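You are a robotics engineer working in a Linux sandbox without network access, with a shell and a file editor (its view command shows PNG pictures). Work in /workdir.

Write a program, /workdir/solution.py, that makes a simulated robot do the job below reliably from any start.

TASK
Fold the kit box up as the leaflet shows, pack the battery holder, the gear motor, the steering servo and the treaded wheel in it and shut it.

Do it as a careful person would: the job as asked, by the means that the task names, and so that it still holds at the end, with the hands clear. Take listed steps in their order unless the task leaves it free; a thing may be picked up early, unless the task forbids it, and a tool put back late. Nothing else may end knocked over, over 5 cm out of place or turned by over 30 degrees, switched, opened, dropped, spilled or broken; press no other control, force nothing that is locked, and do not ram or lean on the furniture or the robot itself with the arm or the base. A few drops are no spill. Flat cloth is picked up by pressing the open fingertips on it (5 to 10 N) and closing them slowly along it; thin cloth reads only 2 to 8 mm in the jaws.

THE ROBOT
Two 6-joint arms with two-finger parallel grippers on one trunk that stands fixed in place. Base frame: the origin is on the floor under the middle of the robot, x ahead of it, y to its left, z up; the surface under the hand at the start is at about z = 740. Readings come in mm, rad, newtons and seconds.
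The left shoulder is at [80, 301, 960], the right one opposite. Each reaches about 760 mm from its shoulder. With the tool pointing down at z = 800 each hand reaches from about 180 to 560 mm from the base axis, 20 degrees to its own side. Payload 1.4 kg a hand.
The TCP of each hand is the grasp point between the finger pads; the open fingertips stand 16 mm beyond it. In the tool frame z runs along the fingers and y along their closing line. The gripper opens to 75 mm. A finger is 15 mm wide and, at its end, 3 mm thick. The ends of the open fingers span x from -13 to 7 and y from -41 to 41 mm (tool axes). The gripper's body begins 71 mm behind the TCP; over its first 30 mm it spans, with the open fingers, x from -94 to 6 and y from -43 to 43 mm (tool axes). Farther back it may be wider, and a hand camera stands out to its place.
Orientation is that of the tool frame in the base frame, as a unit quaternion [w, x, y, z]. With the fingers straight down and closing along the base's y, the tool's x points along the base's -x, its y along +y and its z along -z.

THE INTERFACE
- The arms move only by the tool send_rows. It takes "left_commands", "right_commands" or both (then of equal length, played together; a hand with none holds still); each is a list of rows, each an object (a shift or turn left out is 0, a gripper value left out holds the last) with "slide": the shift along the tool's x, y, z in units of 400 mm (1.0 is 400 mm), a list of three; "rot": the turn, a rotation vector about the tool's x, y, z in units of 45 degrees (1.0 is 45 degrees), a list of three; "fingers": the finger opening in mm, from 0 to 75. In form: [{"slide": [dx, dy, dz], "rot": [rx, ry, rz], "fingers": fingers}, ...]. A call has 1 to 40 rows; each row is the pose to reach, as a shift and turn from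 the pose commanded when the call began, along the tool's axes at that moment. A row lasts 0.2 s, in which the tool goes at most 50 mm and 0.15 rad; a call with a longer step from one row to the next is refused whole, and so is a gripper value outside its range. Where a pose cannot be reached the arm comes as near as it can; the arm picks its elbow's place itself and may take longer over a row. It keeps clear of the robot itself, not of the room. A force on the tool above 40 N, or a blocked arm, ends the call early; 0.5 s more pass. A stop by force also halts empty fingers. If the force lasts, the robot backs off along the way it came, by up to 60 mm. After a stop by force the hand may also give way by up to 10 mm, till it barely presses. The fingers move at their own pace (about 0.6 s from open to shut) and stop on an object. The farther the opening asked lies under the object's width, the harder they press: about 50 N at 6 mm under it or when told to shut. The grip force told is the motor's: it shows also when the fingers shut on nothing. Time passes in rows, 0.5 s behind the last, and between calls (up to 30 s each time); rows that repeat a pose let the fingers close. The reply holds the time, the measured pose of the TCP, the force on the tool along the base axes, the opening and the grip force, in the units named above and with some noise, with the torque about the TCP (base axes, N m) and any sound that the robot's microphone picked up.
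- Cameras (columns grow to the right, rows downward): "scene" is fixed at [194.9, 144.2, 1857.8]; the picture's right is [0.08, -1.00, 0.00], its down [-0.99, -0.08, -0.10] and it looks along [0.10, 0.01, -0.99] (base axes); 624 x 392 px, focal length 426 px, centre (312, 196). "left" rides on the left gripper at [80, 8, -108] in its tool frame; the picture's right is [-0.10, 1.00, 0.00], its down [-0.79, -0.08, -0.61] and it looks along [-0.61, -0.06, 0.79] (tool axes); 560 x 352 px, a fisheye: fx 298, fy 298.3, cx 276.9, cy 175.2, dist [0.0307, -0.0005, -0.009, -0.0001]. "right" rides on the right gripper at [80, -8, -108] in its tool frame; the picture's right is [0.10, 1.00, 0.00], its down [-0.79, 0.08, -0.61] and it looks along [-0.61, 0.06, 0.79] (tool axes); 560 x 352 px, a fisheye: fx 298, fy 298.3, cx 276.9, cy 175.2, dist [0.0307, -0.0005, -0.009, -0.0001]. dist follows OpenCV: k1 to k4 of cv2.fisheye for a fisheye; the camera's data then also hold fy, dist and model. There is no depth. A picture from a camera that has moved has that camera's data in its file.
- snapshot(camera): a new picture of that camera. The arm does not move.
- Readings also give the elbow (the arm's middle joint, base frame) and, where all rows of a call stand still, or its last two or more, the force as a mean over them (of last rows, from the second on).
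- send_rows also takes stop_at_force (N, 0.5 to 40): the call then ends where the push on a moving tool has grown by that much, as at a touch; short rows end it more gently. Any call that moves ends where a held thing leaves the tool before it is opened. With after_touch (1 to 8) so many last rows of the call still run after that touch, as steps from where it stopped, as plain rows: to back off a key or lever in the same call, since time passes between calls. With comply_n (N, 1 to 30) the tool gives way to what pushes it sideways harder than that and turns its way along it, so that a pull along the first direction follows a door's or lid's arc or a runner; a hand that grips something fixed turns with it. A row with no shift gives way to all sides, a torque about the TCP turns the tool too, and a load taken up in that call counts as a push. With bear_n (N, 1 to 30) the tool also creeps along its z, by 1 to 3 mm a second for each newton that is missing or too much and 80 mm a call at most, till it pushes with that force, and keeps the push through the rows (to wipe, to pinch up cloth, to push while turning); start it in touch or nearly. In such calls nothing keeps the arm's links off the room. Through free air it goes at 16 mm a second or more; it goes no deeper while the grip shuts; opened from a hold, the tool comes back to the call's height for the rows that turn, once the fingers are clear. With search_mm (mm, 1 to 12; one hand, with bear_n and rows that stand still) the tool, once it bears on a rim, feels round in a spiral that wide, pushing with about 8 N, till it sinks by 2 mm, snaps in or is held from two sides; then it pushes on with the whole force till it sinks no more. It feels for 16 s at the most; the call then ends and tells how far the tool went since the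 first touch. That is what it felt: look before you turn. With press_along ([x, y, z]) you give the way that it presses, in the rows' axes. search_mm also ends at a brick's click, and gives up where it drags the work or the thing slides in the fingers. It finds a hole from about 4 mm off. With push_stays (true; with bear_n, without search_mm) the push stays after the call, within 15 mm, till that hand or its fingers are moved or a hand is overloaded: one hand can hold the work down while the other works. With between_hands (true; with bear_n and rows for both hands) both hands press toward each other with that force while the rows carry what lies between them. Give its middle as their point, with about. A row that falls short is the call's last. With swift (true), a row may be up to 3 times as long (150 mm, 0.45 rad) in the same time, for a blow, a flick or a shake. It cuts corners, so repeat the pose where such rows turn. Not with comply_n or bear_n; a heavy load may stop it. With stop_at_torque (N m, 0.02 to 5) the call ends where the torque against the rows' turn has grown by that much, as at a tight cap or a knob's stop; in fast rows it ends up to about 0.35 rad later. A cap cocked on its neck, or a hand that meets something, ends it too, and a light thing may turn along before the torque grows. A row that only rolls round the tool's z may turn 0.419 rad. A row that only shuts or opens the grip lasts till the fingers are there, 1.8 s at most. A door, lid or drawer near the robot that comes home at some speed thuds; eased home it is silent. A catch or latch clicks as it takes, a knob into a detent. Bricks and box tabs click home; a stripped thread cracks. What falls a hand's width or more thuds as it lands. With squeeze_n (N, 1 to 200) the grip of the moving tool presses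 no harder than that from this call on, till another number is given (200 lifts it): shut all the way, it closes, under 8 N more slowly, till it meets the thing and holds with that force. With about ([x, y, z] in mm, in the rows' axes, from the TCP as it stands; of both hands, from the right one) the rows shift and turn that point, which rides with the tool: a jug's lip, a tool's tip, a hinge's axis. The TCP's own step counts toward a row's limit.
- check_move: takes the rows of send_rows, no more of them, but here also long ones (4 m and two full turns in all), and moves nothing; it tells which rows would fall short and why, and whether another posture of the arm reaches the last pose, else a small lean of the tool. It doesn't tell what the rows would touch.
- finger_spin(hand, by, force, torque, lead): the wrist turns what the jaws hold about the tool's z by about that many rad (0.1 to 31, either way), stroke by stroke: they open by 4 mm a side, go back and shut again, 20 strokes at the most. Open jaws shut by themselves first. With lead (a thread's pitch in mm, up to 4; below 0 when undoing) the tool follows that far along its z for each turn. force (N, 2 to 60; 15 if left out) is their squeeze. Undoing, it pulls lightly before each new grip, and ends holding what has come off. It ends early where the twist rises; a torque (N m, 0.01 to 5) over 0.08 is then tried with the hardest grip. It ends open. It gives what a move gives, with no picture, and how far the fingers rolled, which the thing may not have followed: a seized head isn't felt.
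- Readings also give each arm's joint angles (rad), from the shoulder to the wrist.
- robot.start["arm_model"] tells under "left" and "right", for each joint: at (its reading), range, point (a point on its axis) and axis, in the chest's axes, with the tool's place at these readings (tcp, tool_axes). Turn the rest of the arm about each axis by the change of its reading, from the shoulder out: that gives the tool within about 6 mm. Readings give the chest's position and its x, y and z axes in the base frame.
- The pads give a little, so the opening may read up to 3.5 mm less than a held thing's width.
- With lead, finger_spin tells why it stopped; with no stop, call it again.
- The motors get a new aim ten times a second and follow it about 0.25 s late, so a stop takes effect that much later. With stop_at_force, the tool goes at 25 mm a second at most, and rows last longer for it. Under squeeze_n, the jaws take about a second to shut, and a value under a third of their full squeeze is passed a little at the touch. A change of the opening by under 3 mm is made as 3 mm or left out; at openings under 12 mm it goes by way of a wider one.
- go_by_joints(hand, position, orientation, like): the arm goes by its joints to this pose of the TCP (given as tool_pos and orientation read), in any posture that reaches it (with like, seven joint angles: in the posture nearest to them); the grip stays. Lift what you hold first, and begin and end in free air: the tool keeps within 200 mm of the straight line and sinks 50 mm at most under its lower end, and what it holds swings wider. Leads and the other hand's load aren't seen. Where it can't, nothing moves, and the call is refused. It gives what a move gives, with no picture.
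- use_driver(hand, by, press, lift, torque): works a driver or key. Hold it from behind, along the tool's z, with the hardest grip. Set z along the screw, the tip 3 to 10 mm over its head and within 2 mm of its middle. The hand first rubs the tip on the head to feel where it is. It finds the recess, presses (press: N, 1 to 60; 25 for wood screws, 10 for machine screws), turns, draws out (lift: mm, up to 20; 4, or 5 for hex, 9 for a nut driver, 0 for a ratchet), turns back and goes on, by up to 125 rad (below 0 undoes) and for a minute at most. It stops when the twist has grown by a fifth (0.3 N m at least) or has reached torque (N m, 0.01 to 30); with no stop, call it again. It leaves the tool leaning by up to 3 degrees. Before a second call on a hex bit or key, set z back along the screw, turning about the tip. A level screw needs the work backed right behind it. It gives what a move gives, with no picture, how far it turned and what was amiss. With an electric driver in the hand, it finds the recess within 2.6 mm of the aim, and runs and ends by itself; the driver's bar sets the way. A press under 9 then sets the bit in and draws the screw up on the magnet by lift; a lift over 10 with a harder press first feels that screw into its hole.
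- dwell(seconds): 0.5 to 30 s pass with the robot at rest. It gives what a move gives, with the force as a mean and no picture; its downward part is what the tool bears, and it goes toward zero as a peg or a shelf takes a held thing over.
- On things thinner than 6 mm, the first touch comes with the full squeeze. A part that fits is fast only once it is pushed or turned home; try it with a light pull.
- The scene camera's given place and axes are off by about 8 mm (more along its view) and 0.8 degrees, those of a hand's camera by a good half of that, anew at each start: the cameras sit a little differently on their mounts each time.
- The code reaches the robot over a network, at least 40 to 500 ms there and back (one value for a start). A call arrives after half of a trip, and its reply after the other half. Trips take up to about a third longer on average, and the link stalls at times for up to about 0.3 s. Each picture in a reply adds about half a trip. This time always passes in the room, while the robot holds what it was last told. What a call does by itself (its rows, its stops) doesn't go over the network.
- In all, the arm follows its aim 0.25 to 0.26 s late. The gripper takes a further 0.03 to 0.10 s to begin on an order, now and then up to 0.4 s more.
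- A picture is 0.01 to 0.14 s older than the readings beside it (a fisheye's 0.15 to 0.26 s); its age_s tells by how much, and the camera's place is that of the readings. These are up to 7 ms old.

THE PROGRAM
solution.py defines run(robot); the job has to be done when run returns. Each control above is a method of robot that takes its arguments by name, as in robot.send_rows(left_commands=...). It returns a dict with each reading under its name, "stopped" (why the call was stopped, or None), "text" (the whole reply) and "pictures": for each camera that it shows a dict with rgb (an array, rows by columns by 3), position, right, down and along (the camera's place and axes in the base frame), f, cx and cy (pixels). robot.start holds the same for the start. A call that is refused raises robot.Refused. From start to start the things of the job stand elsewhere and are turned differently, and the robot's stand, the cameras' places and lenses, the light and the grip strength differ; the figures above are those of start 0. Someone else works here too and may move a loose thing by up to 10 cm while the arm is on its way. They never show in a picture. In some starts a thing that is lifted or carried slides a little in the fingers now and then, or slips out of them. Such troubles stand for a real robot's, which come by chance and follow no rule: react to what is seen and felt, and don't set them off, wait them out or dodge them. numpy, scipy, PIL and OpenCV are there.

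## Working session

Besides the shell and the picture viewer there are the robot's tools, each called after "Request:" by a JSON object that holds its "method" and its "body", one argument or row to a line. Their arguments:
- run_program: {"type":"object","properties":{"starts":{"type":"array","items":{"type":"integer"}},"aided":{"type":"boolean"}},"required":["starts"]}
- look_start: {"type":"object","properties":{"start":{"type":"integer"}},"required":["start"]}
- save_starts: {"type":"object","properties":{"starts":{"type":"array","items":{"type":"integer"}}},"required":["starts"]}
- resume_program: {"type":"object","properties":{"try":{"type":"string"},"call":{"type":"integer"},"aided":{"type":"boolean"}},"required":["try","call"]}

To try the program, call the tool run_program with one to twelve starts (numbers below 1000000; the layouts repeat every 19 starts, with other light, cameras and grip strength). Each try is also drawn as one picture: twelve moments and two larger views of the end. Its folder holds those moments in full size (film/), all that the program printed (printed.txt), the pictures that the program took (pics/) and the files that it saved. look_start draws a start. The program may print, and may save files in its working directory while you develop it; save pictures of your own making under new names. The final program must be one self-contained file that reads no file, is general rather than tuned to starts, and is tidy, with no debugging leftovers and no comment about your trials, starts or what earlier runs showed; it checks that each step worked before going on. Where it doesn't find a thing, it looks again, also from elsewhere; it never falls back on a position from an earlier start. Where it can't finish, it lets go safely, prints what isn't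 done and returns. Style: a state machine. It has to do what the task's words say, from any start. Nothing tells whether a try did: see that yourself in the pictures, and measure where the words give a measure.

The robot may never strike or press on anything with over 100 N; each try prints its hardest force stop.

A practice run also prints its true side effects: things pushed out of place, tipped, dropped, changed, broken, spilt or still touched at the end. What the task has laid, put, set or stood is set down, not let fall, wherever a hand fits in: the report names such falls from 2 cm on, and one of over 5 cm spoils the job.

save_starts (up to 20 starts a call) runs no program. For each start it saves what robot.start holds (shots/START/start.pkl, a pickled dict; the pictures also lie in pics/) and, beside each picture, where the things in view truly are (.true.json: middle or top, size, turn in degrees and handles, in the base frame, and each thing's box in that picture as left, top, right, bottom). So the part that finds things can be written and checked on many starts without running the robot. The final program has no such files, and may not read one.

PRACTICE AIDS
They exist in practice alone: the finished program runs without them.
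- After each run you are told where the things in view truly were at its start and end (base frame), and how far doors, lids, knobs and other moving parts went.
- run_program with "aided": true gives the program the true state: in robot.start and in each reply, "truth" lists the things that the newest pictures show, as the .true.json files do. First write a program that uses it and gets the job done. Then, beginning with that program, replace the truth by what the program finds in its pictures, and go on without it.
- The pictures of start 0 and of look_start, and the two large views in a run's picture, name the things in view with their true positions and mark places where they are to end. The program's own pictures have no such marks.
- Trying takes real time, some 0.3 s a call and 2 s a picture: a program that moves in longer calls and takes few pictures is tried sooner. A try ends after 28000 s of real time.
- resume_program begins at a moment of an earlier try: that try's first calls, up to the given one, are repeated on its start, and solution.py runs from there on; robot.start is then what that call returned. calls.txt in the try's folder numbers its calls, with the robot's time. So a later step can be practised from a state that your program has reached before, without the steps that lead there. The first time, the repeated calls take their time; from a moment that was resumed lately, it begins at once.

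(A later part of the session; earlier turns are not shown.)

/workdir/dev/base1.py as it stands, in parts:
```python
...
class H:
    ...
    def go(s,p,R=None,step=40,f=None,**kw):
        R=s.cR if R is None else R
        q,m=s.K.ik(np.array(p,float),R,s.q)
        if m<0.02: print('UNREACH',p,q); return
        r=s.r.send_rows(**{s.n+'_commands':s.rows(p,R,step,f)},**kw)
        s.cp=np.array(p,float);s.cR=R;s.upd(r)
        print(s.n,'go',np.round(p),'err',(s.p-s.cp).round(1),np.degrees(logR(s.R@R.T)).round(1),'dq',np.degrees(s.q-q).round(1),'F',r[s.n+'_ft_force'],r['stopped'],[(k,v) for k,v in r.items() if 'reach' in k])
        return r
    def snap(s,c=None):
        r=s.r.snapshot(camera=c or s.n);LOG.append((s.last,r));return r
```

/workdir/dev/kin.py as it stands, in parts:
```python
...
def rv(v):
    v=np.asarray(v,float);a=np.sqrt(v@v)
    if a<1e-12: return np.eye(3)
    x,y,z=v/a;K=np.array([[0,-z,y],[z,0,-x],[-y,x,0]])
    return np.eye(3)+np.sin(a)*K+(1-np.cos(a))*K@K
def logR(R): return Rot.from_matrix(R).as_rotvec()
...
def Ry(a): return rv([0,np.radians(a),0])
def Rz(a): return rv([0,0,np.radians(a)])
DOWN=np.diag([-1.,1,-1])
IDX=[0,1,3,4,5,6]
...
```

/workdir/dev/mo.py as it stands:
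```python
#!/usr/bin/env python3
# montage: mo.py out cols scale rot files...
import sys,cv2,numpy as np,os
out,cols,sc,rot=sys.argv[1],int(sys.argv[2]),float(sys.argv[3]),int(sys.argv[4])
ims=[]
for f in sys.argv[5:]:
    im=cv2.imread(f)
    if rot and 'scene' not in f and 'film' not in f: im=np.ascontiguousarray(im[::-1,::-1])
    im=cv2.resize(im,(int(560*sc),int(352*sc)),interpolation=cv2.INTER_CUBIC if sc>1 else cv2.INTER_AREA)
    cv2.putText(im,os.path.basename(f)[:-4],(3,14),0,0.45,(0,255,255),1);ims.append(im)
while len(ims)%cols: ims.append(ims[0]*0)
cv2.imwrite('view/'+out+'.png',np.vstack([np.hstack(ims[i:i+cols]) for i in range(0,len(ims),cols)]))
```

View /workdir/view/a.png

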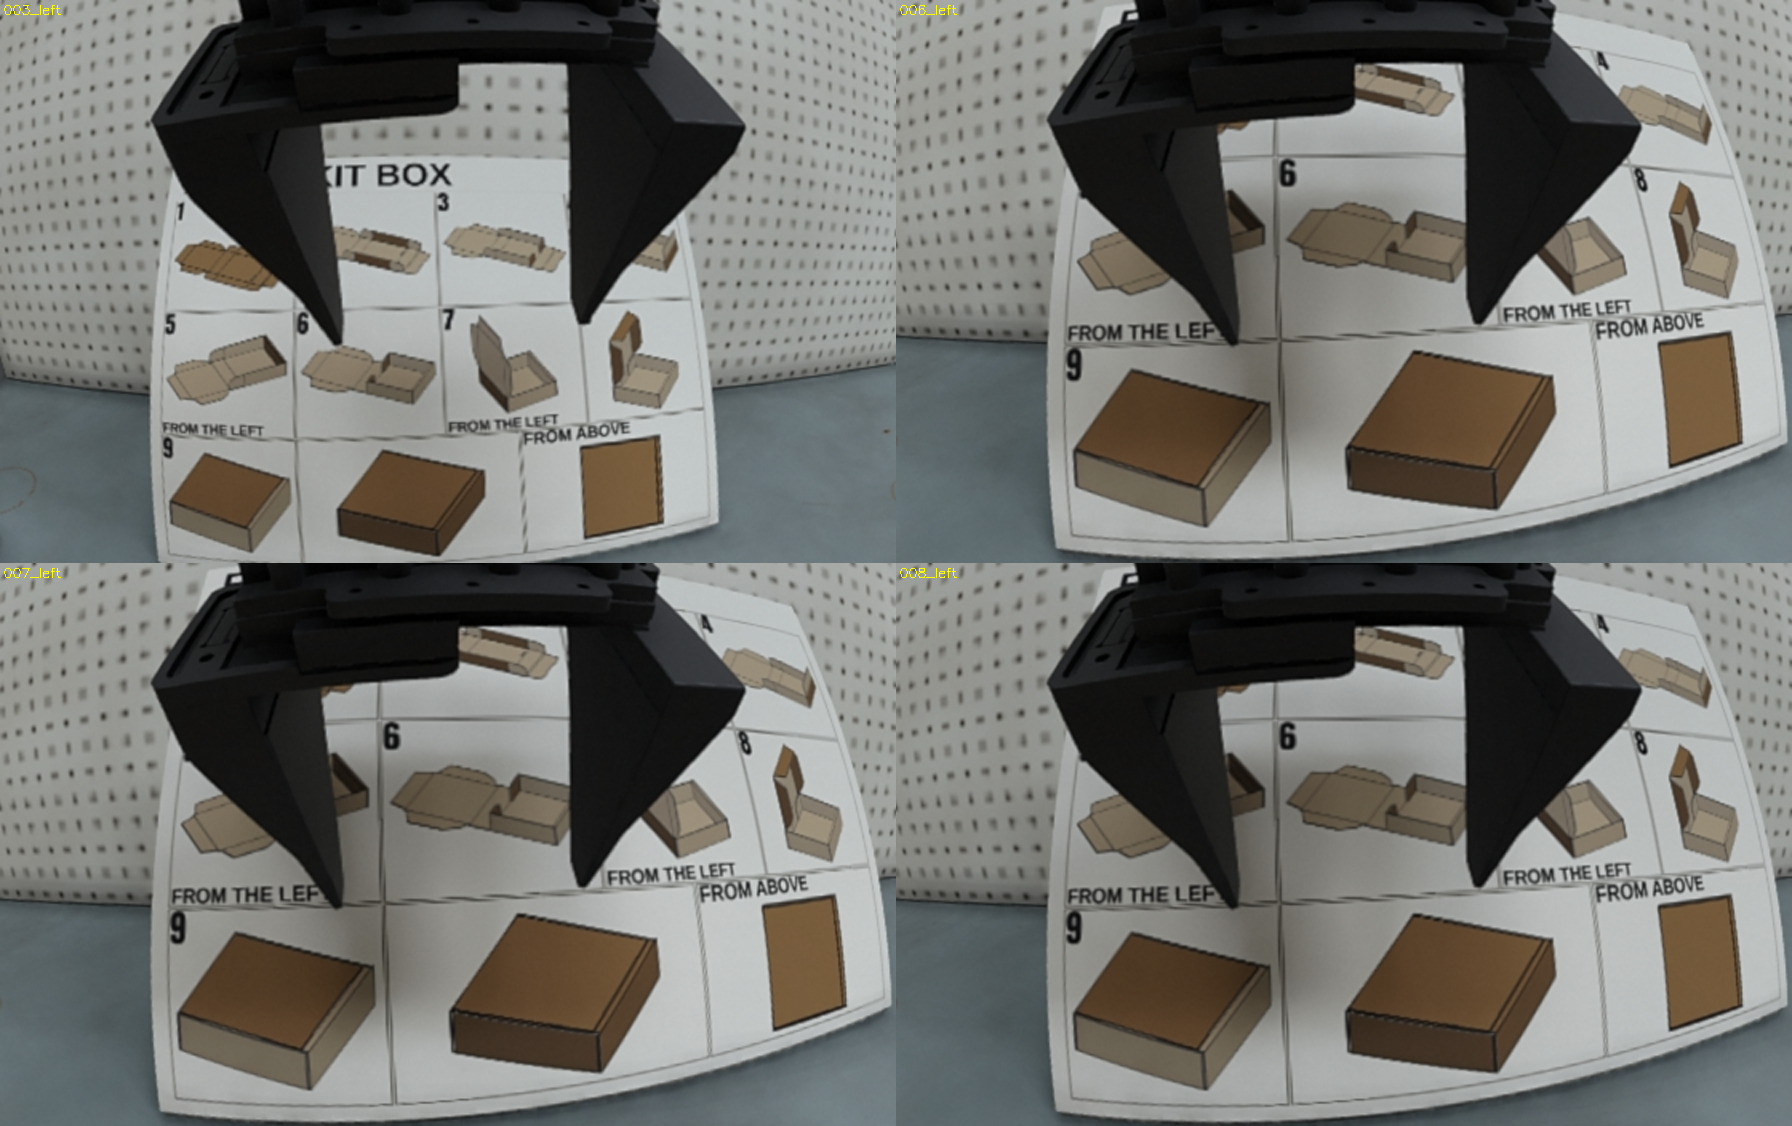

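View /workdir/view/b.png

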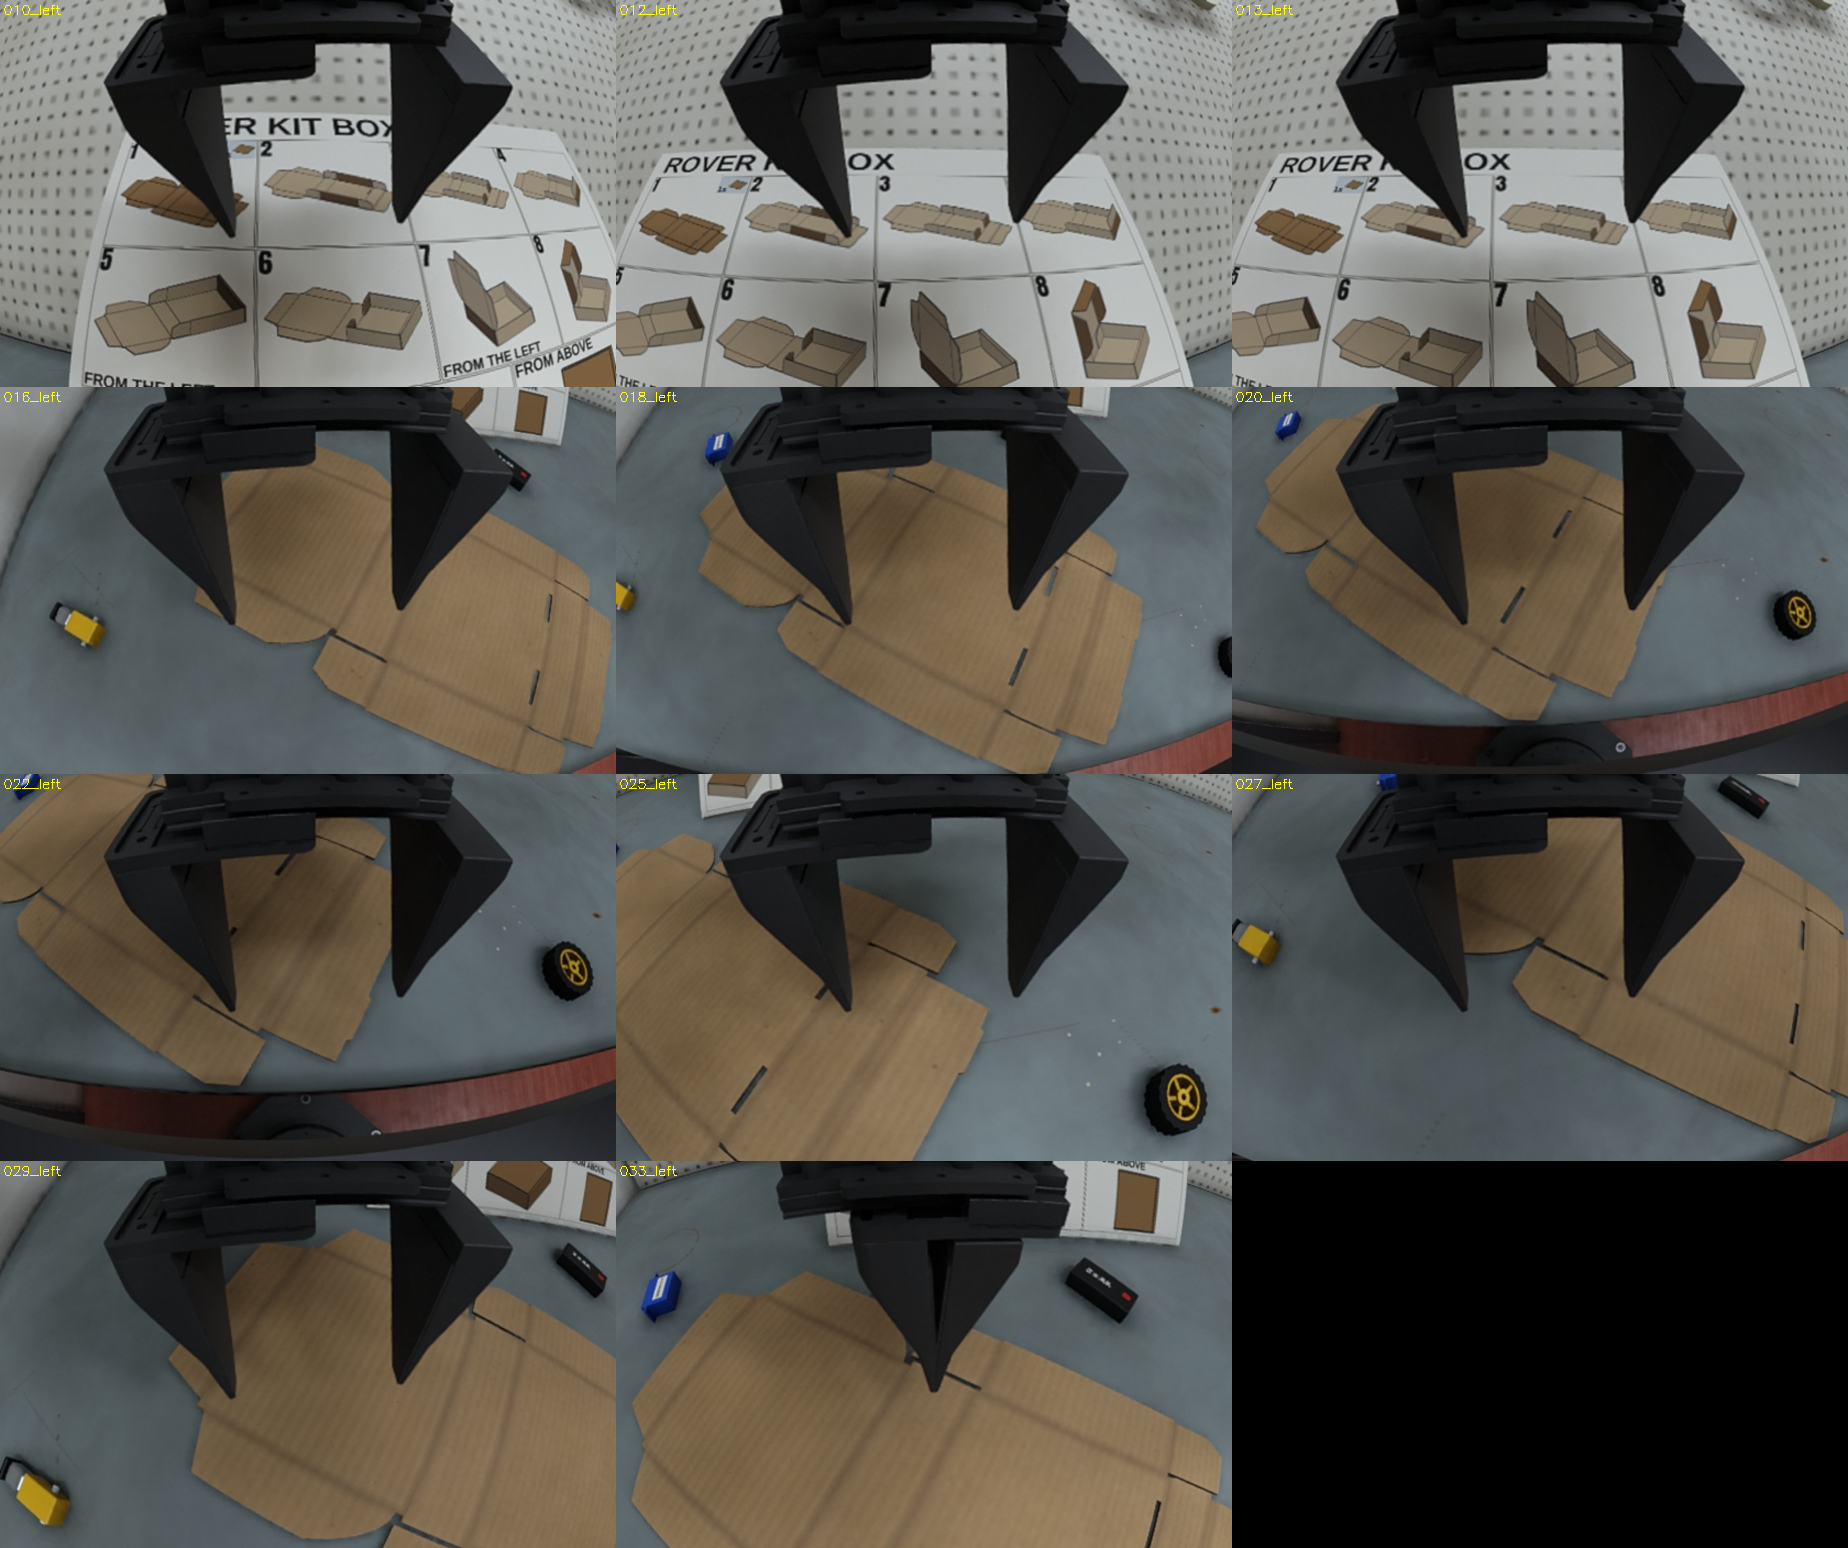

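```bash
cd /workdir; python3 -c "import mujoco" ; python3 -c "import numba"; python3 -c "import matplotlib"; which gcc g++ cc; cat > dev/t2.py <<'E'
import pickle, json, numpy as np
np.set_printoptions(suppress=True,precision=2,linewidth=150)
obs=[]
for s in range(19):
    T={}
    for c in ['scene','left','right']:
        for t in json.load(open(f'shots/{s}/pics/000_{c}.true.json'))['things']: T[t['name']]=t
    o={'c':T['kit box']['centre'][:2],'in':T['kit box inside']['top'][:2]}
    for n,t in T.items():
        if 'pivot' in t:
            o[n[8:]+' c']=t['centre'][:2];o[n[8:]+' p']=t['pivot'][:2]
            if 'handles' in t:o[n[8:]+' h']=t['handles'][0][:2]
    obs.append(({k:complex(*v) for k,v in o.items()},np.radians(T['kit box']['yaw'])))
poses=[(o['c'],np.exp(1j*y)) for o,y in obs]
for it in range(10):
    keys=sorted({k for o,_ in obs for k in o})
    M={k:np.mean([(o[k]-c)/r for (o,_),(c,r) in zip(obs,poses) if k in o]) for k in keys}
    d=M['lid flap c']+M['lid flap p']-M['inner wall c']-M['inner wall p'];r0=d/abs(d)/1j;c0=M['c'];M={k:(v-c0)/r0 for k,v in M.items()}
    poses=[]
    for o,_ in obs:
        a=np.array([M[k] for k in o]);b=np.array(list(o.values()));r=((b-b.mean())*np.conj(a-a.mean())).sum();r/=abs(r)
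        poses.append((b.mean()-r*a.mean(),r))
for k in keys: print(k,np.round(M[k],1),np.std([(o[k]-c)/r for (o,_),(c,r) in zip(obs,poses) if k in o]).round(2),end=' | ')
pickle.dump([(c.real,c.imag,np.degrees(np.angle(r))) for c,r in poses],open('dev/trueposes.pkl','wb'))
print([(round(c.real,1),round(c.imag,1),round(np.degrees(np.angle(r)),2)) for c,r in poses][:1])
E
python3 dev/t2.py
cat > dev/cam.py <<'E'
import numpy as np, cv2
from kin import *
class Cam:
    def __init__(s,pic):
        s.rgb=pic['rgb'];s.p=np.array(pic['position'],float)
        u,_,v=np.linalg.svd(np.array([pic['right'],pic['down'],pic['along']]).T);s.R=u@v
        s.f=np.array([pic['f'],pic.get('fy',pic['f'])]);s.c=np.array([pic['cx'],pic['cy']]);s.k=pic.get('dist');s.model=pic.get('model')
    def proj(s,X):
        Y=(X-s.p)@s.R
        if s.k is None: return Y[...,:2]/Y[...,2:]*s.f+s.c
        r=np.hypot(Y[...,0],Y[...,1])+1e-9;t=np.arctan2(r,Y[...,2]);t2=t*t;k=s.k
        d=t*(1+t2*(k[0]+t2*(k[1]+t2*(k[2]+t2*k[3]))))
        return Y[...,:2]*(d/r)[...,None]*s.f+s.c
E
cat > dev/t3.py <<'E'
import sys;sys.path.insert(0,'dev')
from cam import *
import pickle
TP=pickle.load(open('dev/trueposes.pkl','rb'))
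for s in range(19):
    d=pickle.load(open(f'shots/{s}/start.pkl','rb'))
    print(s,[(p['rgb'].shape[:2],p['f'],p['cx'],p['cy'],p.get('model')) for p in d['pictures'].values()])
out=[]
for s in (2,6,13):
    d=pickle.load(open(f'shots/{s}/start.pkl','rb'));c=Cam(d['pictures']['scene'])
    x,y=np.meshgrid(np.arange(-150,150,.5),np.arange(340,-200,-.5));X=np.stack([x,y,0*x],-1)@Rz(TP[s][2]).T+[TP[s][0],TP[s][1],743]
    u=c.proj(X).astype('f4');out.append(cv2.remap(c.rgb,u[...,0],u[...,1],cv2.INTER_CUBIC)[...,::-1])
cv2.imwrite('view/a.png',np.hstack(out))
E
python3 dev/t3.py
```

```text
back wall c (-0+105.8j) 0.36 | back wall p (-0+81.6j) 0.43 | c 0j 0.38 | front wall c (0.1-105.8j) 0.48 | front wall p (-0-81.6j) 0.4 | in (-0.1+1.7j) 0.39 | inner wall c (-0.1-160j) 0.38 | inner wall h (-0.1-175.7j) 0.42 | inner wall p (-0.1-136.6j) 0.35 | left back ear c (-110.4+105.2j) 0.38 | left back ear h (-100.8+125.8j) 0.36 | left back ear p (-111.2+78.2j) 0.4 | left front ear c (-110.5-107.4j) 0.34 | left front ear h (-100.8-130.2j) 0.39 | left front ear p (-111.3-78.2j) 0.35 | left lid wing c (-100.6+209.4j) 0.42 | left lid wing h (-114+220.3j) 0.38 | left lid wing p (-81.8+206.4j) 0.37 | left side c (-110.8+0j) 0.32 | left side p (-86.5+0j) 0.38 | lid c (0.1+206.3j) 0.47 | lid flap c (-0+302j) 0.42 | lid flap h (-0.1+314.6j) 0.36 | lid flap p (-0.1+282.5j) 0.33 | lid p (0.1+129.5j) 0.33 | right back ear c (110.4+105.3j) 0.36 | right back ear h (106.1+125.7j) 0.39 | right back ear p (111.2+78.3j) 0.31 | right front ear c (110.6-107.4j) 0.37 | right front ear h (106.2-130.3j) 0.37 | right front ear p (111.2-78.2j) 0.4 | right lid wing c (100.3+209.3j) 0.41 | right lid wing h (114.2+220.4j) 0.28 | right lid wing p (82+206.3j) 0.37 | right side c (110.8+0j) 0.45 | right side p (86.5-0.1j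) 0.37 | wall top c (-0.1-133.1j) 0.35 | wall top p (-0-129.5j) 0.38 | [(np.float64(367.8), np.float64(117.3), np.float64(-30.2))]
0 [((392, 624), 426.1, 312.0, 196.0, None), ((352, 560), 298.0, 276.9, 175.2, 'fisheye'), ((352, 560), 298.0, 276.9, 175.2, 'fisheye')]
1 [((392, 624), 421.4, 312.0, 196.0, None), ((352, 560), 298.0, 276.9, 175.2, 'fisheye'), ((352, 560), 298.0, 276.9, 175.2, 'fisheye')]
2 [((392, 624), 538.5, 312.0, 196.0, None), ((352, 560), 298.0, 276.9, 175.2, 'fisheye'), ((352, 560), 298.0, 276.9, 175.2, 'fisheye')]
3 [((392, 624), 538.5, 312.0, 196.0, None), ((352, 560), 298.0, 276.9, 175.2, 'fisheye'), ((352, 560), 298.0, 276.9, 175.2, 'fisheye')]
4 [((392, 624), 496.1, 312.0, 196.0, None), ((352, 560), 298.0, 276.9, 175.2, 'fisheye'), ((352, 560), 298.0, 276.9, 175.2, 'fisheye')]
5 [((392, 624), 503.5, 312.0, 196.0, None), ((352, 560), 298.0, 276.9, 175.2, 'fisheye'), ((352, 560), 298.0, 276.9, 175.2, 'fisheye')]
6 [((392, 624), 504.5, 312.0, 196.0, None), ((352, 560), 298.0, 276.9, 175.2, 'fisheye'), ((352, 560), 298.0, 276.9, 175.2, 'fisheye')]
7 [((392, 624), 433.0, 312.0, 196.0, None), ((352, 560), 298.0, 276.9, 175.2, 'fisheye'), ((352, 560), 298.0, 276.9, 175.2, 'fisheye')]
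8 [((392, 624), 438.8, 312.0, 196.0, None), ((352, 560), 298.0, 276.9, 175.2, 'fisheye'), ((352, 560), 298.0, 276.9, 175.2, 'fisheye')]
9 [((392, 624), 538.5, 312.0, 196.0, None), ((352, 560), 298.0, 276.9, 175.2, 'fisheye'), ((352, 560), 298.0, 276.9, 175.2, 'fisheye')]
10 [((392, 624), 449.7, 312.0, 196.0, None), ((352, 560), 298.0, 276.9, 175.2, 'fisheye'), ((352, 560), 298.0, 276.9, 175.2, 'fisheye')]
11 [((392, 624), 448.6, 312.0, 196.0, None), ((352, 560), 298.0, 276.9, 175.2, 'fisheye'), ((352, 560), 298.0, 276.9, 175.2, 'fisheye')]
12 [((392, 624), 522.8, 312.0, 196.0, None), ((352, 560), 298.0, 276.9, 175.2, 'fisheye'), ((352, 560), 298.0, 276.9, 175.2, 'fisheye')]
13 [((392, 624), 470.3, 312.0, 196.0, None), ((352, 560), 298.0, 276.9, 175.2, 'fisheye'), ((352, 560), 298.0, 276.9, 175.2, 'fisheye')]
14 [((392, 624), 538.5, 312.0, 196.0, None), ((352, 560), 298.0, 276.9, 175.2, 'fisheye'), ((352, 560), 298.0, 276.9, 175.2, 'fisheye')]
15 [((392, 624), 451.0, 312.0, 196.0, None), ((352, 560), 298.0, 276.9, 175.2, 'fisheye'), ((352, 560), 298.0, 276.9, 175.2, 'fisheye')]
16 [((392, 624), 513.6, 312.0, 196.0, None), ((352, 560), 298.0, 276.9, 175.2, 'fisheye'), ((352, 560), 298.0, 276.9, 175.2, 'fisheye')]
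17 [((392, 624), 538.5, 312.0, 196.0, None), ((352, 560), 298.0, 276.9, 175.2, 'fisheye'), ((352, 560), 298.0, 276.9, 175.2, 'fisheye')]
18 [((392, 624), 425.4, 312.0, 196.0, None), ((352, 560), 298.0, 276.9, 175.2, 'fisheye'), ((352, 560), 298.0, 276.9, 175.2, 'fisheye')]Traceback (most recent call last):
  File "<string>", line 1, in <module>
    import numba
ModuleNotFoundError: No module named 'numba'
Traceback (most recent call last):
  File "<string>", line 1, in <module>
    import matplotlib
ModuleNotFoundError: No module named 'matplotlib'
which: no gcc in (/usr/local/sbin:/usr/local/bin:/usr/sbin:/usr/bin:/sbin:/bin)
which: no g++ in (/usr/local/sbin:/usr/local/bin:/usr/sbin:/usr/bin:/sbin:/bin)
which: no cc in (/usr/local/sbin:/usr/local/bin:/usr/sbin:/usr/bin:/sbin:/bin)
```

View /workdir/view/a.png

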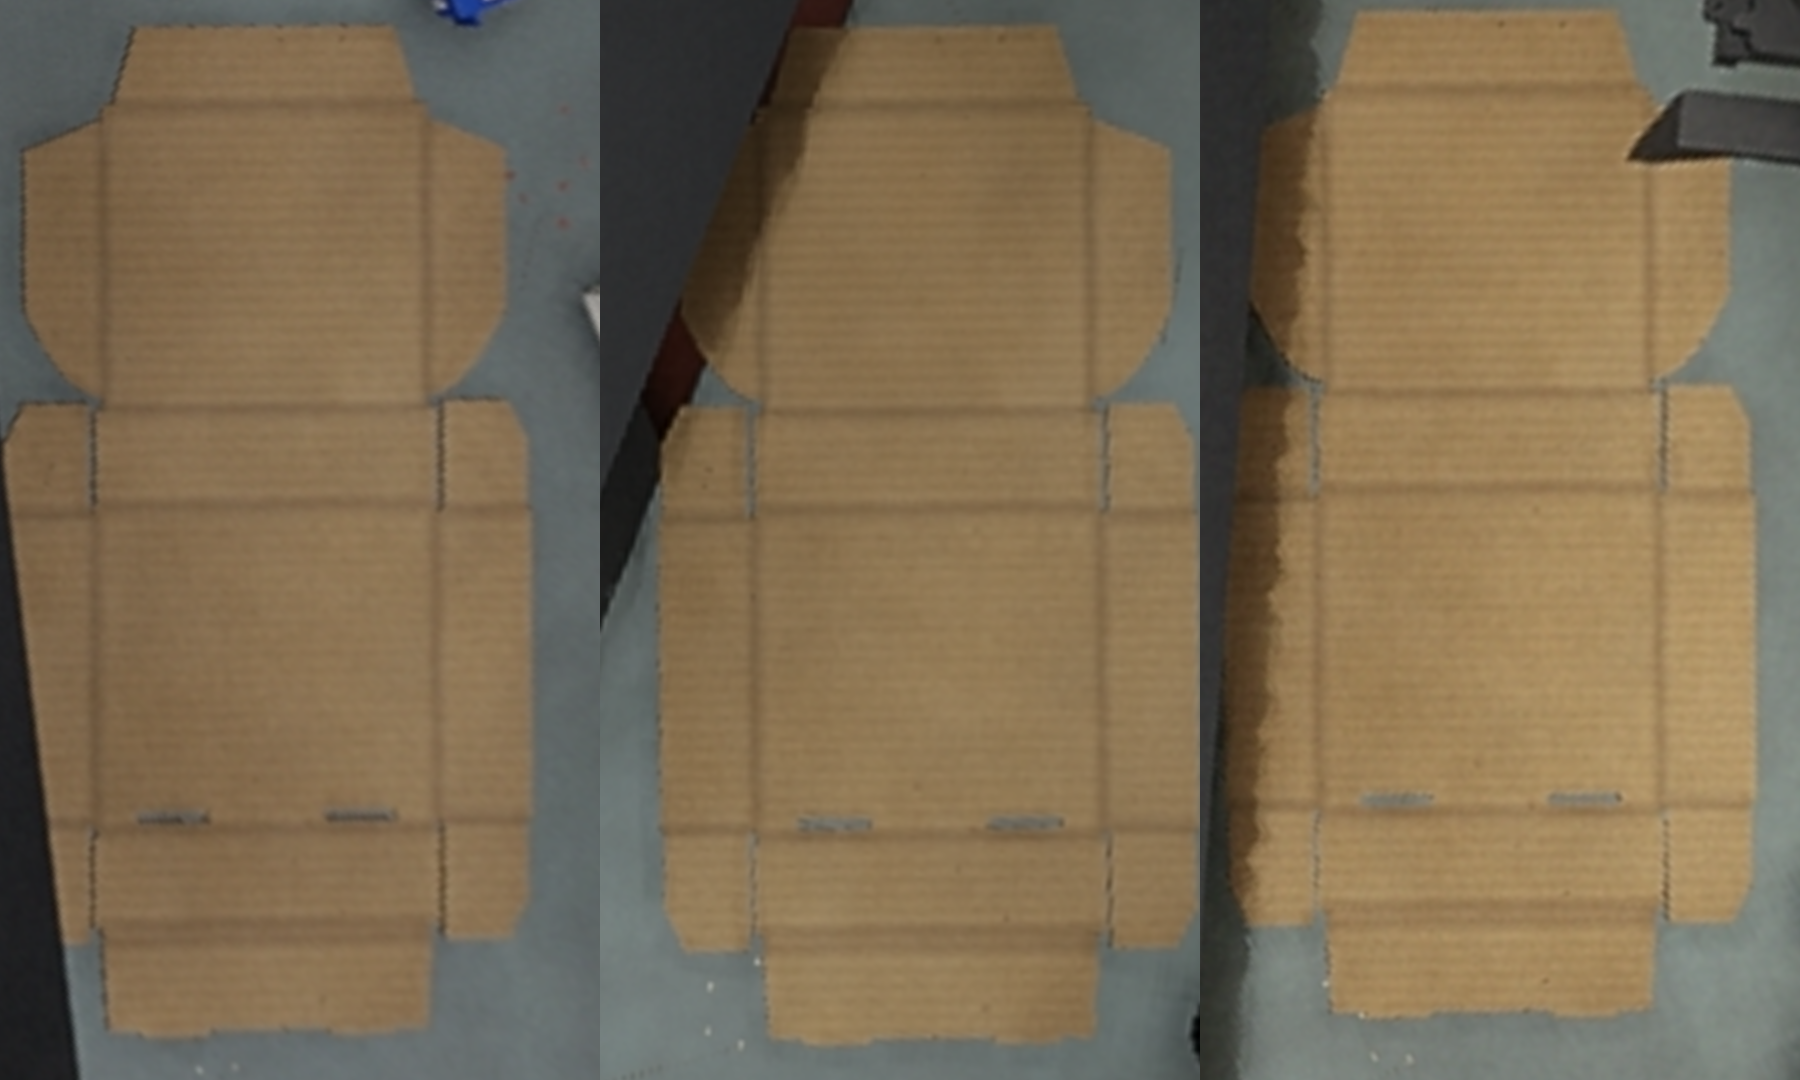

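```bash
cd /workdir; python3 -c "import mujoco,sys;print(mujoco.__version__,sys.version)"; cat > dev/t4.py <<'E'
import sys;sys.path.insert(0,'dev')
from cam import *
import pickle
from scipy.optimize import least_squares
np.set_printoptions(suppress=True,precision=2,linewidth=150)
TP=pickle.load(open('dev/trueposes.pkl','rb'))
half=[(0,-180.5),(30,-180.5),(32,-183.5),(62,-183.5),(64,-180.5),(81,-180.5),(83,-136.5),(83,-129.5),(86.5,-129.5),(86.5,-81.5),(88.5,-78.2),(88.5,-136.5),(123,-136.5),(132.5,-119),(132.5,-78.2),(135,-78.2),(135,78.2),(132.5,78.2),(132.5,115),(123,132.3),(88.5,132.3),(88.5,78.2),(86.5,81.5),(86.5,129.5),(82,129.5),(82,135),(95,141),(110,156),(119,178),(119,260),(82,274),(82,282.5),(75,282.5),(65,321.5),(0,321.5)]
out=np.array(half+[(-x,y) for x,y in half[::-1]],float)
slots=[np.array([(a,-73),(b,-73),(b,-78),(a,-78),(a,-73)],float) for a,b in ((29.5,65),(-65,-29.5))]
P=[];N=[]
for poly in [out]+slots:
  for a,b in zip(poly[:-1],poly[1:]):
    l=np.linalg.norm(b-a)
    if l<4 or (85<abs(a[0])<90 and 85<abs(b[0])<90): continue
    n=max(1,int(l/3));d=(b-a)/l
    for k in range(n):P.append([*(a+(b-a)*(k+.5)/n),3]);N.append([d[1],-d[0],0])
P=np.array(P);N=np.array(N)
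LOG=pickle.load(open('runs/003_start0/log.pkl','rb'))
B=Rz(TP[0][2]);b=np.array([*TP[0][:2],740])
ims=[];res=[]
for last,r in LOG[7:15]:
    c=Cam(r['pictures']['left']);c.p=B.T@(c.p-b);c.R=B.T@c.R;p0,R0=c.p.copy(),c.R.copy()
    im=cv2.GaussianBlur(c.rgb.astype('f4'),(0,0),.7);f=(im[...,0]-im[...,2]);dark=cv2.dilate((im.sum(2)<170).astype('u1'),np.ones((3,3))).astype('f4')
    dark=cv2.dilate(cv2.morphologyEx(dark,cv2.MORPH_OPEN,np.ones((9,9))),np.ones((5,5)))
    for W in (30,25,20,15,10,6,4,3,3):
        u=c.proj(P);t=c.proj(P+np.cross([0,0,1],N))-u;n=np.c_[t[:,1],-t[:,0]];n/=np.linalg.norm(n,axis=1)[:,None];n*=np.sign(((c.proj(P+N)-u)*n).sum(1))[:,None]
        ss=np.arange(-W,W+.01,.25);U=(u[:,None]+n[:,None]*ss[None,:,None]).astype('f4')
        g=lambda U,f:cv2.remap(f,U[...,0],U[...,1],cv2.INTER_LINEAR,borderMode=cv2.BORDER_REPLICATE)
        G=(g((U-n[:,None]).astype('f4'),f)-g((U+n[:,None]).astype('f4'),f))*(1-g(U,dark))*((U>2)&(U<[557,349])).all(2)
        k=G.argmax(1);ok=G.max(1)>15;tg=U[np.arange(len(k)),k]
        p1,R1=c.p.copy(),c.R.copy()
        def fun(x):
            c.p=p1+x[:3];c.R=rv(x[3:]/200)@R1
            return ((c.proj(P[ok])-tg[ok])*n[ok]).sum(1)
        s=least_squares(fun,np.zeros(6),loss='cauchy',f_scale=W/5);e=fun(s.x)
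    dR=c.R@R0.T;tp=B.T@(np.array(last['left_tool_pos'])-b)
    print(ok.sum(),np.median(abs(e)).round(2),'rot',np.degrees(B@logR(dR)),'tcp err',B@(c.p+dR@(tp-p0)-tp),np.array(last['left_joint angles'])[IDX])
    x,y=np.meshgrid(np.arange(-150,150,1/3),np.arange(340,-200,-1/3));X=np.stack([x,y,0*x+3],-1)
    u=c.proj(X).astype('f4');w=cv2.remap(1-cv2.dilate(dark,np.ones((9,9))),u[...,0],u[...,1],cv2.INTER_NEAREST)/np.linalg.norm(X-c.p,axis=2)**8
    ims.append((cv2.remap(c.rgb,u[...,0],u[...,1],cv2.INTER_CUBIC,borderMode=cv2.BORDER_REPLICATE)[...,::-1],w))
im=(sum(a*w[...,None] for a,w in ims)/(sum(w for a,w in ims)[...,None]+1e-40)).astype('u1')
for poly in [out]+slots: cv2.polylines(im,[np.c_[(poly[:,0]+150)*3,(340-poly[:,1])*3].round().astype('i4')],False,(0,255,0),1)
cv2.imwrite('view/a.png',np.rot90(im))
E
python3 dev/t4.py
```

```text
3.10.0 3.13.15 (main, Aug  5 2026, 12:25:43) [GCC 15.3.0]
360 0.29 rot [-0.43 -3.37  3.34] tcp err [-1.43  0.05  0.37] [0.   0.46 1.66 1.28 1.57 0.  ]
379 0.51 rot [-1.15 -3.12  3.17] tcp err [-2.57 -0.27 -0.6 ] [0.41 0.43 1.7  1.25 1.48 0.39]
378 0.49 rot [-1.62 -2.08  3.03] tcp err [-2.02 -0.35  0.34] [0.73 0.48 1.7  1.16 1.41 0.7 ]
247 0.25 rot [-1.53 -1.41  3.33] tcp err [-0.38 -0.21  2.04] [0.83 0.62 1.72 0.96 1.39 0.81]
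210 0.31 rot [-1.51 -1.12  3.33] tcp err [-1.61 -2.05  0.81] [0.79 0.87 1.22 1.1  1.5  0.79]
231 0.27 rot [-0.07 -3.24  3.49] tcp err [-1.11 -1.09  2.83] [0.07 0.49 1.97 0.94 1.55 0.07]
163 0.34 rot [ 0.12 -1.51  3.71] tcp err [ 5.34 -1.81  1.77] [-0.06  0.93  1.17  1.3   1.58 -0.06]
259 0.29 rot [-0.64 -2.39  3.26] tcp err [-0.36 -1.96  1.69] [0.25 1.04 0.92 1.34 1.53 0.24]
```

View /workdir/view/a.png

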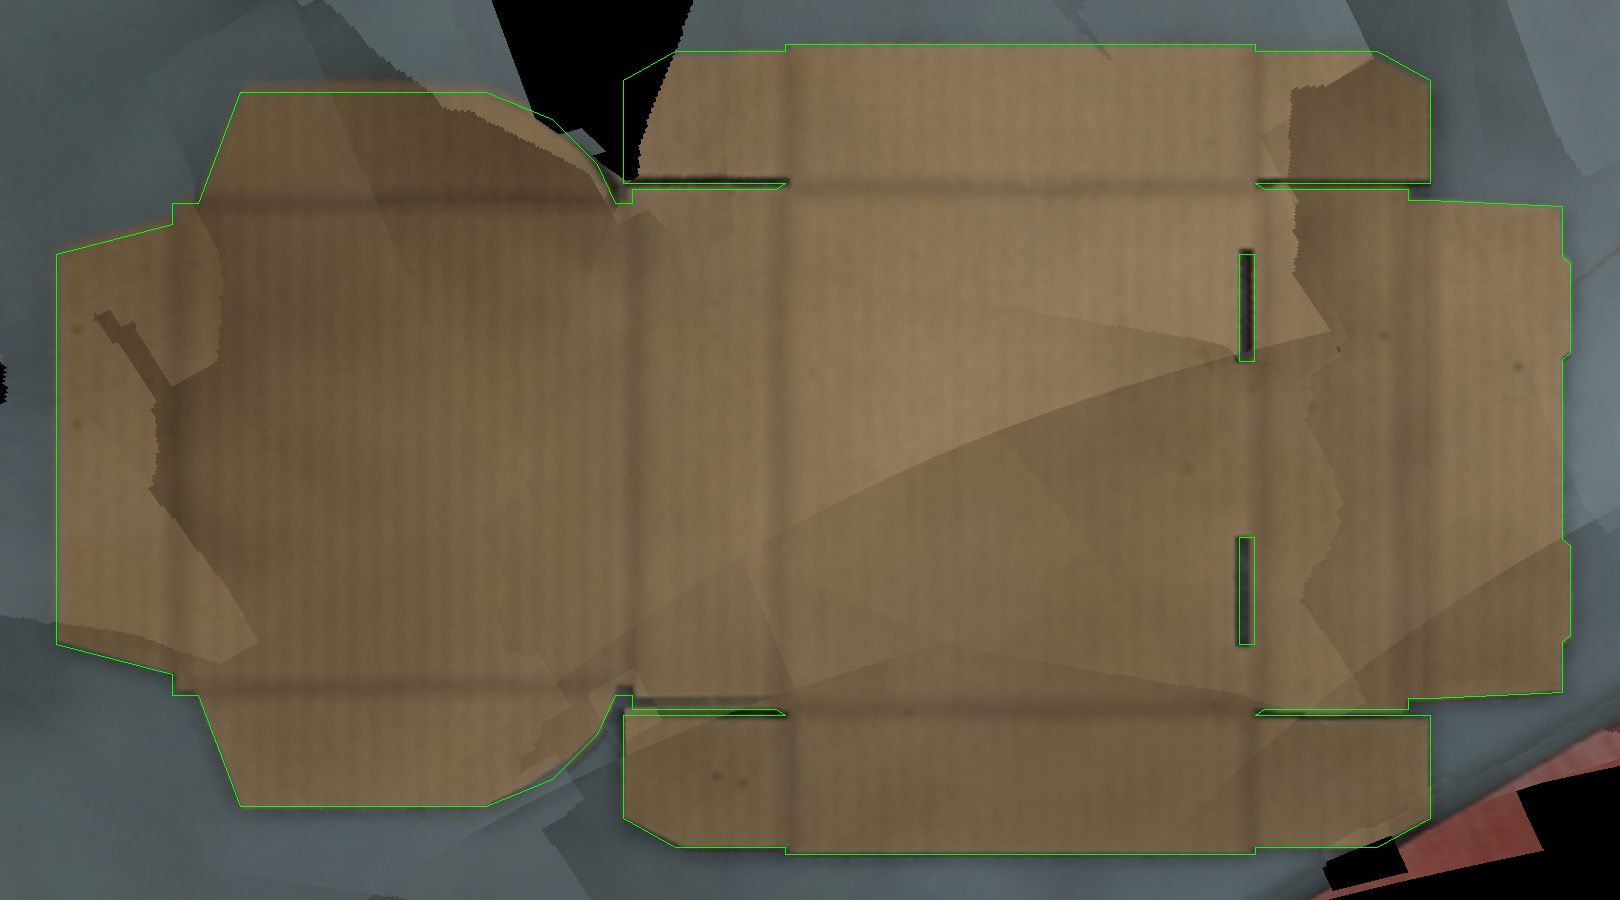

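```bash
cd /workdir; cat > dev/e1.py <<'E'
def run(robot):
    L=H(robot,'left');R=H(robot,'right')
    R.go([400,-130,900],DOWN)
    L.go([330,150,830],Rz(-55)@Ry(-35)@DOWN,f=0)
    for f in (75,0):
      for a in (-60,-15,30,75,120)[::1 if f else -1]:
        R.go([440,-40,830],Rz(a)@DOWN,f=f);R.go(R.cp);L.last=R.last;L.snap()
      R.snap()
    r=R.go(R.cp+[0,0,10]);print(len(r['truth']),r['truth'][:1])
    pickle.dump(LOG,open('log.pkl','wb'))
E
cat dev/kin.py dev/base1.py dev/e1.py | sed "s/^        print(s.n,'go'.*//" > solution.py
```

```text
(no output)
```

Request:
{"method": "run_program", "body": {
  "starts": [9],
  "aided": true
}}

```text
start 9: the program ran to its end; ended at 42 s after 35 calls; force stops 0; side effects: none; picture: runs/004_start9/film.png
truly, at the start (base frame, mm): kit box middle [418.0, -112.0, 742.0], turned 1.0 degrees; battery holder middle [367.0, -378.0, 749.0], turned 114.0 degrees; kit box inside top [418.0, -110.0, 743.0], turned 1.0 degrees; gear motor middle [481.0, 283.0, 749.0], turned 23.0 degrees; steering servo middle [623.0, 207.0, 749.0], turned 88.0 degrees; treaded wheel middle [544.0, -383.0, 749.0], turned -37.0 degrees; kit box left front ear middle [310.0, -221.0, 742.0], turned to 0.0 degrees (shut 90.0, open 0.0); kit box wall top middle [421.0, -245.0, 742.0], turned to 0.0 degrees (shut 90.0, open 0.0); kit box front wall middle [420.0, -218.0, 742.0], turned to 0.0 degrees (shut 90.0, open 0.0); kit box inner wall middle [422.0, -272.0, 742.0], turned to 0.0 degrees (shut 90.0, open 0.0); kit box left side middle [308.0, -114.0, 742.0], turned to -0.0 degrees (shut 90.0, open 0.0); kit box left lid wing middle [314.0, 96.0, 741.0], turned to 0.0 degrees (shut 90.0, open 0.0); kit box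 left back ear middle [306.0, -9.0, 742.0], turned to -0.0 degrees (shut 90.0, open 0.0); kit box lid middle [415.0, 94.0, 741.0], turned to 0.1 degrees (shut 90.0, open 0.0); kit box right front ear middle [531.0, -217.0, 742.0], turned to 0.0 degrees (shut 90.0, open 0.0); kit box back wall middle [416.0, -6.0, 742.0], turned to -0.1 degrees (shut 90.0, open 0.0)
truly, at the end (base frame, mm): kit box middle [418.0, -112.0, 742.0], turned 1.0 degrees; battery holder middle [367.0, -378.0, 749.0], turned 114.0 degrees; kit box inside top [418.0, -110.0, 743.0], turned 1.0 degrees; gear motor middle [481.0, 283.0, 749.0], turned 23.0 degrees; steering servo middle [623.0, 207.0, 749.0], turned 88.0 degrees; treaded wheel middle [544.0, -383.0, 749.0], turned -37.0 degrees; kit box back wall middle [416.0, -6.0, 742.0], turned to -0.1 degrees (shut 90.0, open 0.0); kit box left lid wing middle [314.0, 96.0, 741.0], turned to 0.0 degrees (shut 90.0, open 0.0); kit box lid flap middle [413.0, 190.0, 741.0], turned to -0.0 degrees (shut 90.0, open 0.0); kit box right back ear middle [527.0, -5.0, 742.0], turned to -0.0 degrees (shut 90.0, open 0.0); kit box lid middle [415.0, 94.0, 741.0], turned to 0.1 degrees (shut 90.0, open 0.0); kit box right side middle [529.0, -110.0, 742.0], turned to -0.0 degrees (shut 90.0, open 0.0); kit box left back ear middle [306.0, -9.0, 742.0], turned to -0.0 degrees (shut 90.0, open 0.0); kit box left side middle [308.0, -114.0, 742.0], turned to -0.0 degrees (shut 90.0, open 0.0); kit box right lid wing middle [515.0, 99.0, 741.0], turned to 0.0 degrees (shut 90.0, open 0.0); kit box front wall middle [420.0, -218.0, 742.0], turned to 0.0 degrees (shut 90.0, open 0.0)
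truly, parts that move: kit box left front ear turns from 90 (shut) to 0 (open) degrees: 0 at the start, 0 to 0 on the way, 0 at the end; kit box wall top turns from 90 (shut) to 0 (open) degrees: 0 at the start, 0 to 0 on the way, 0 at the end; kit box front wall turns from 90 (shut) to 0 (open) degrees: 0 at the start, 0 to 0 on the way, 0 at the end; kit box inner wall turns from 90 (shut) to 0 (open) degrees: 0 at the start, 0 to 0 on the way, 0 at the end; kit box left side turns from 90 (shut) to 0 (open) degrees: -0 at the start, -0 to -0 on the way, -0 at the end; kit box left lid wing turns from 90 (shut) to 0 (open) degrees: 0 at the start, 0 to 0 on the way, 0 at the end; kit box left back ear turns from 90 (shut) to 0 (open) degrees: -0 at the start, -0 to -0 on the way, -0 at the end; kit box lid turns from 90 (shut) to 0 (open) degrees: 0.1 at the start, 0.1 to 0.1 on the way, 0.1 at the end
16 [{'name': 'kit box', 'centre': [418.0, -112.0, 742.0], 'size': [173.0, 163.0, 3.0], 'yaw': 1.0, 'tilt': 0, 'foot_top_z': [740.0, 743.0]}]
```

```bash
cd /workdir; P=runs/004_start9/pics; dev/mo.py b 3 1.1 1 $(ls $P/*.png | grep -v 000_)
```

```text
(no output)
```

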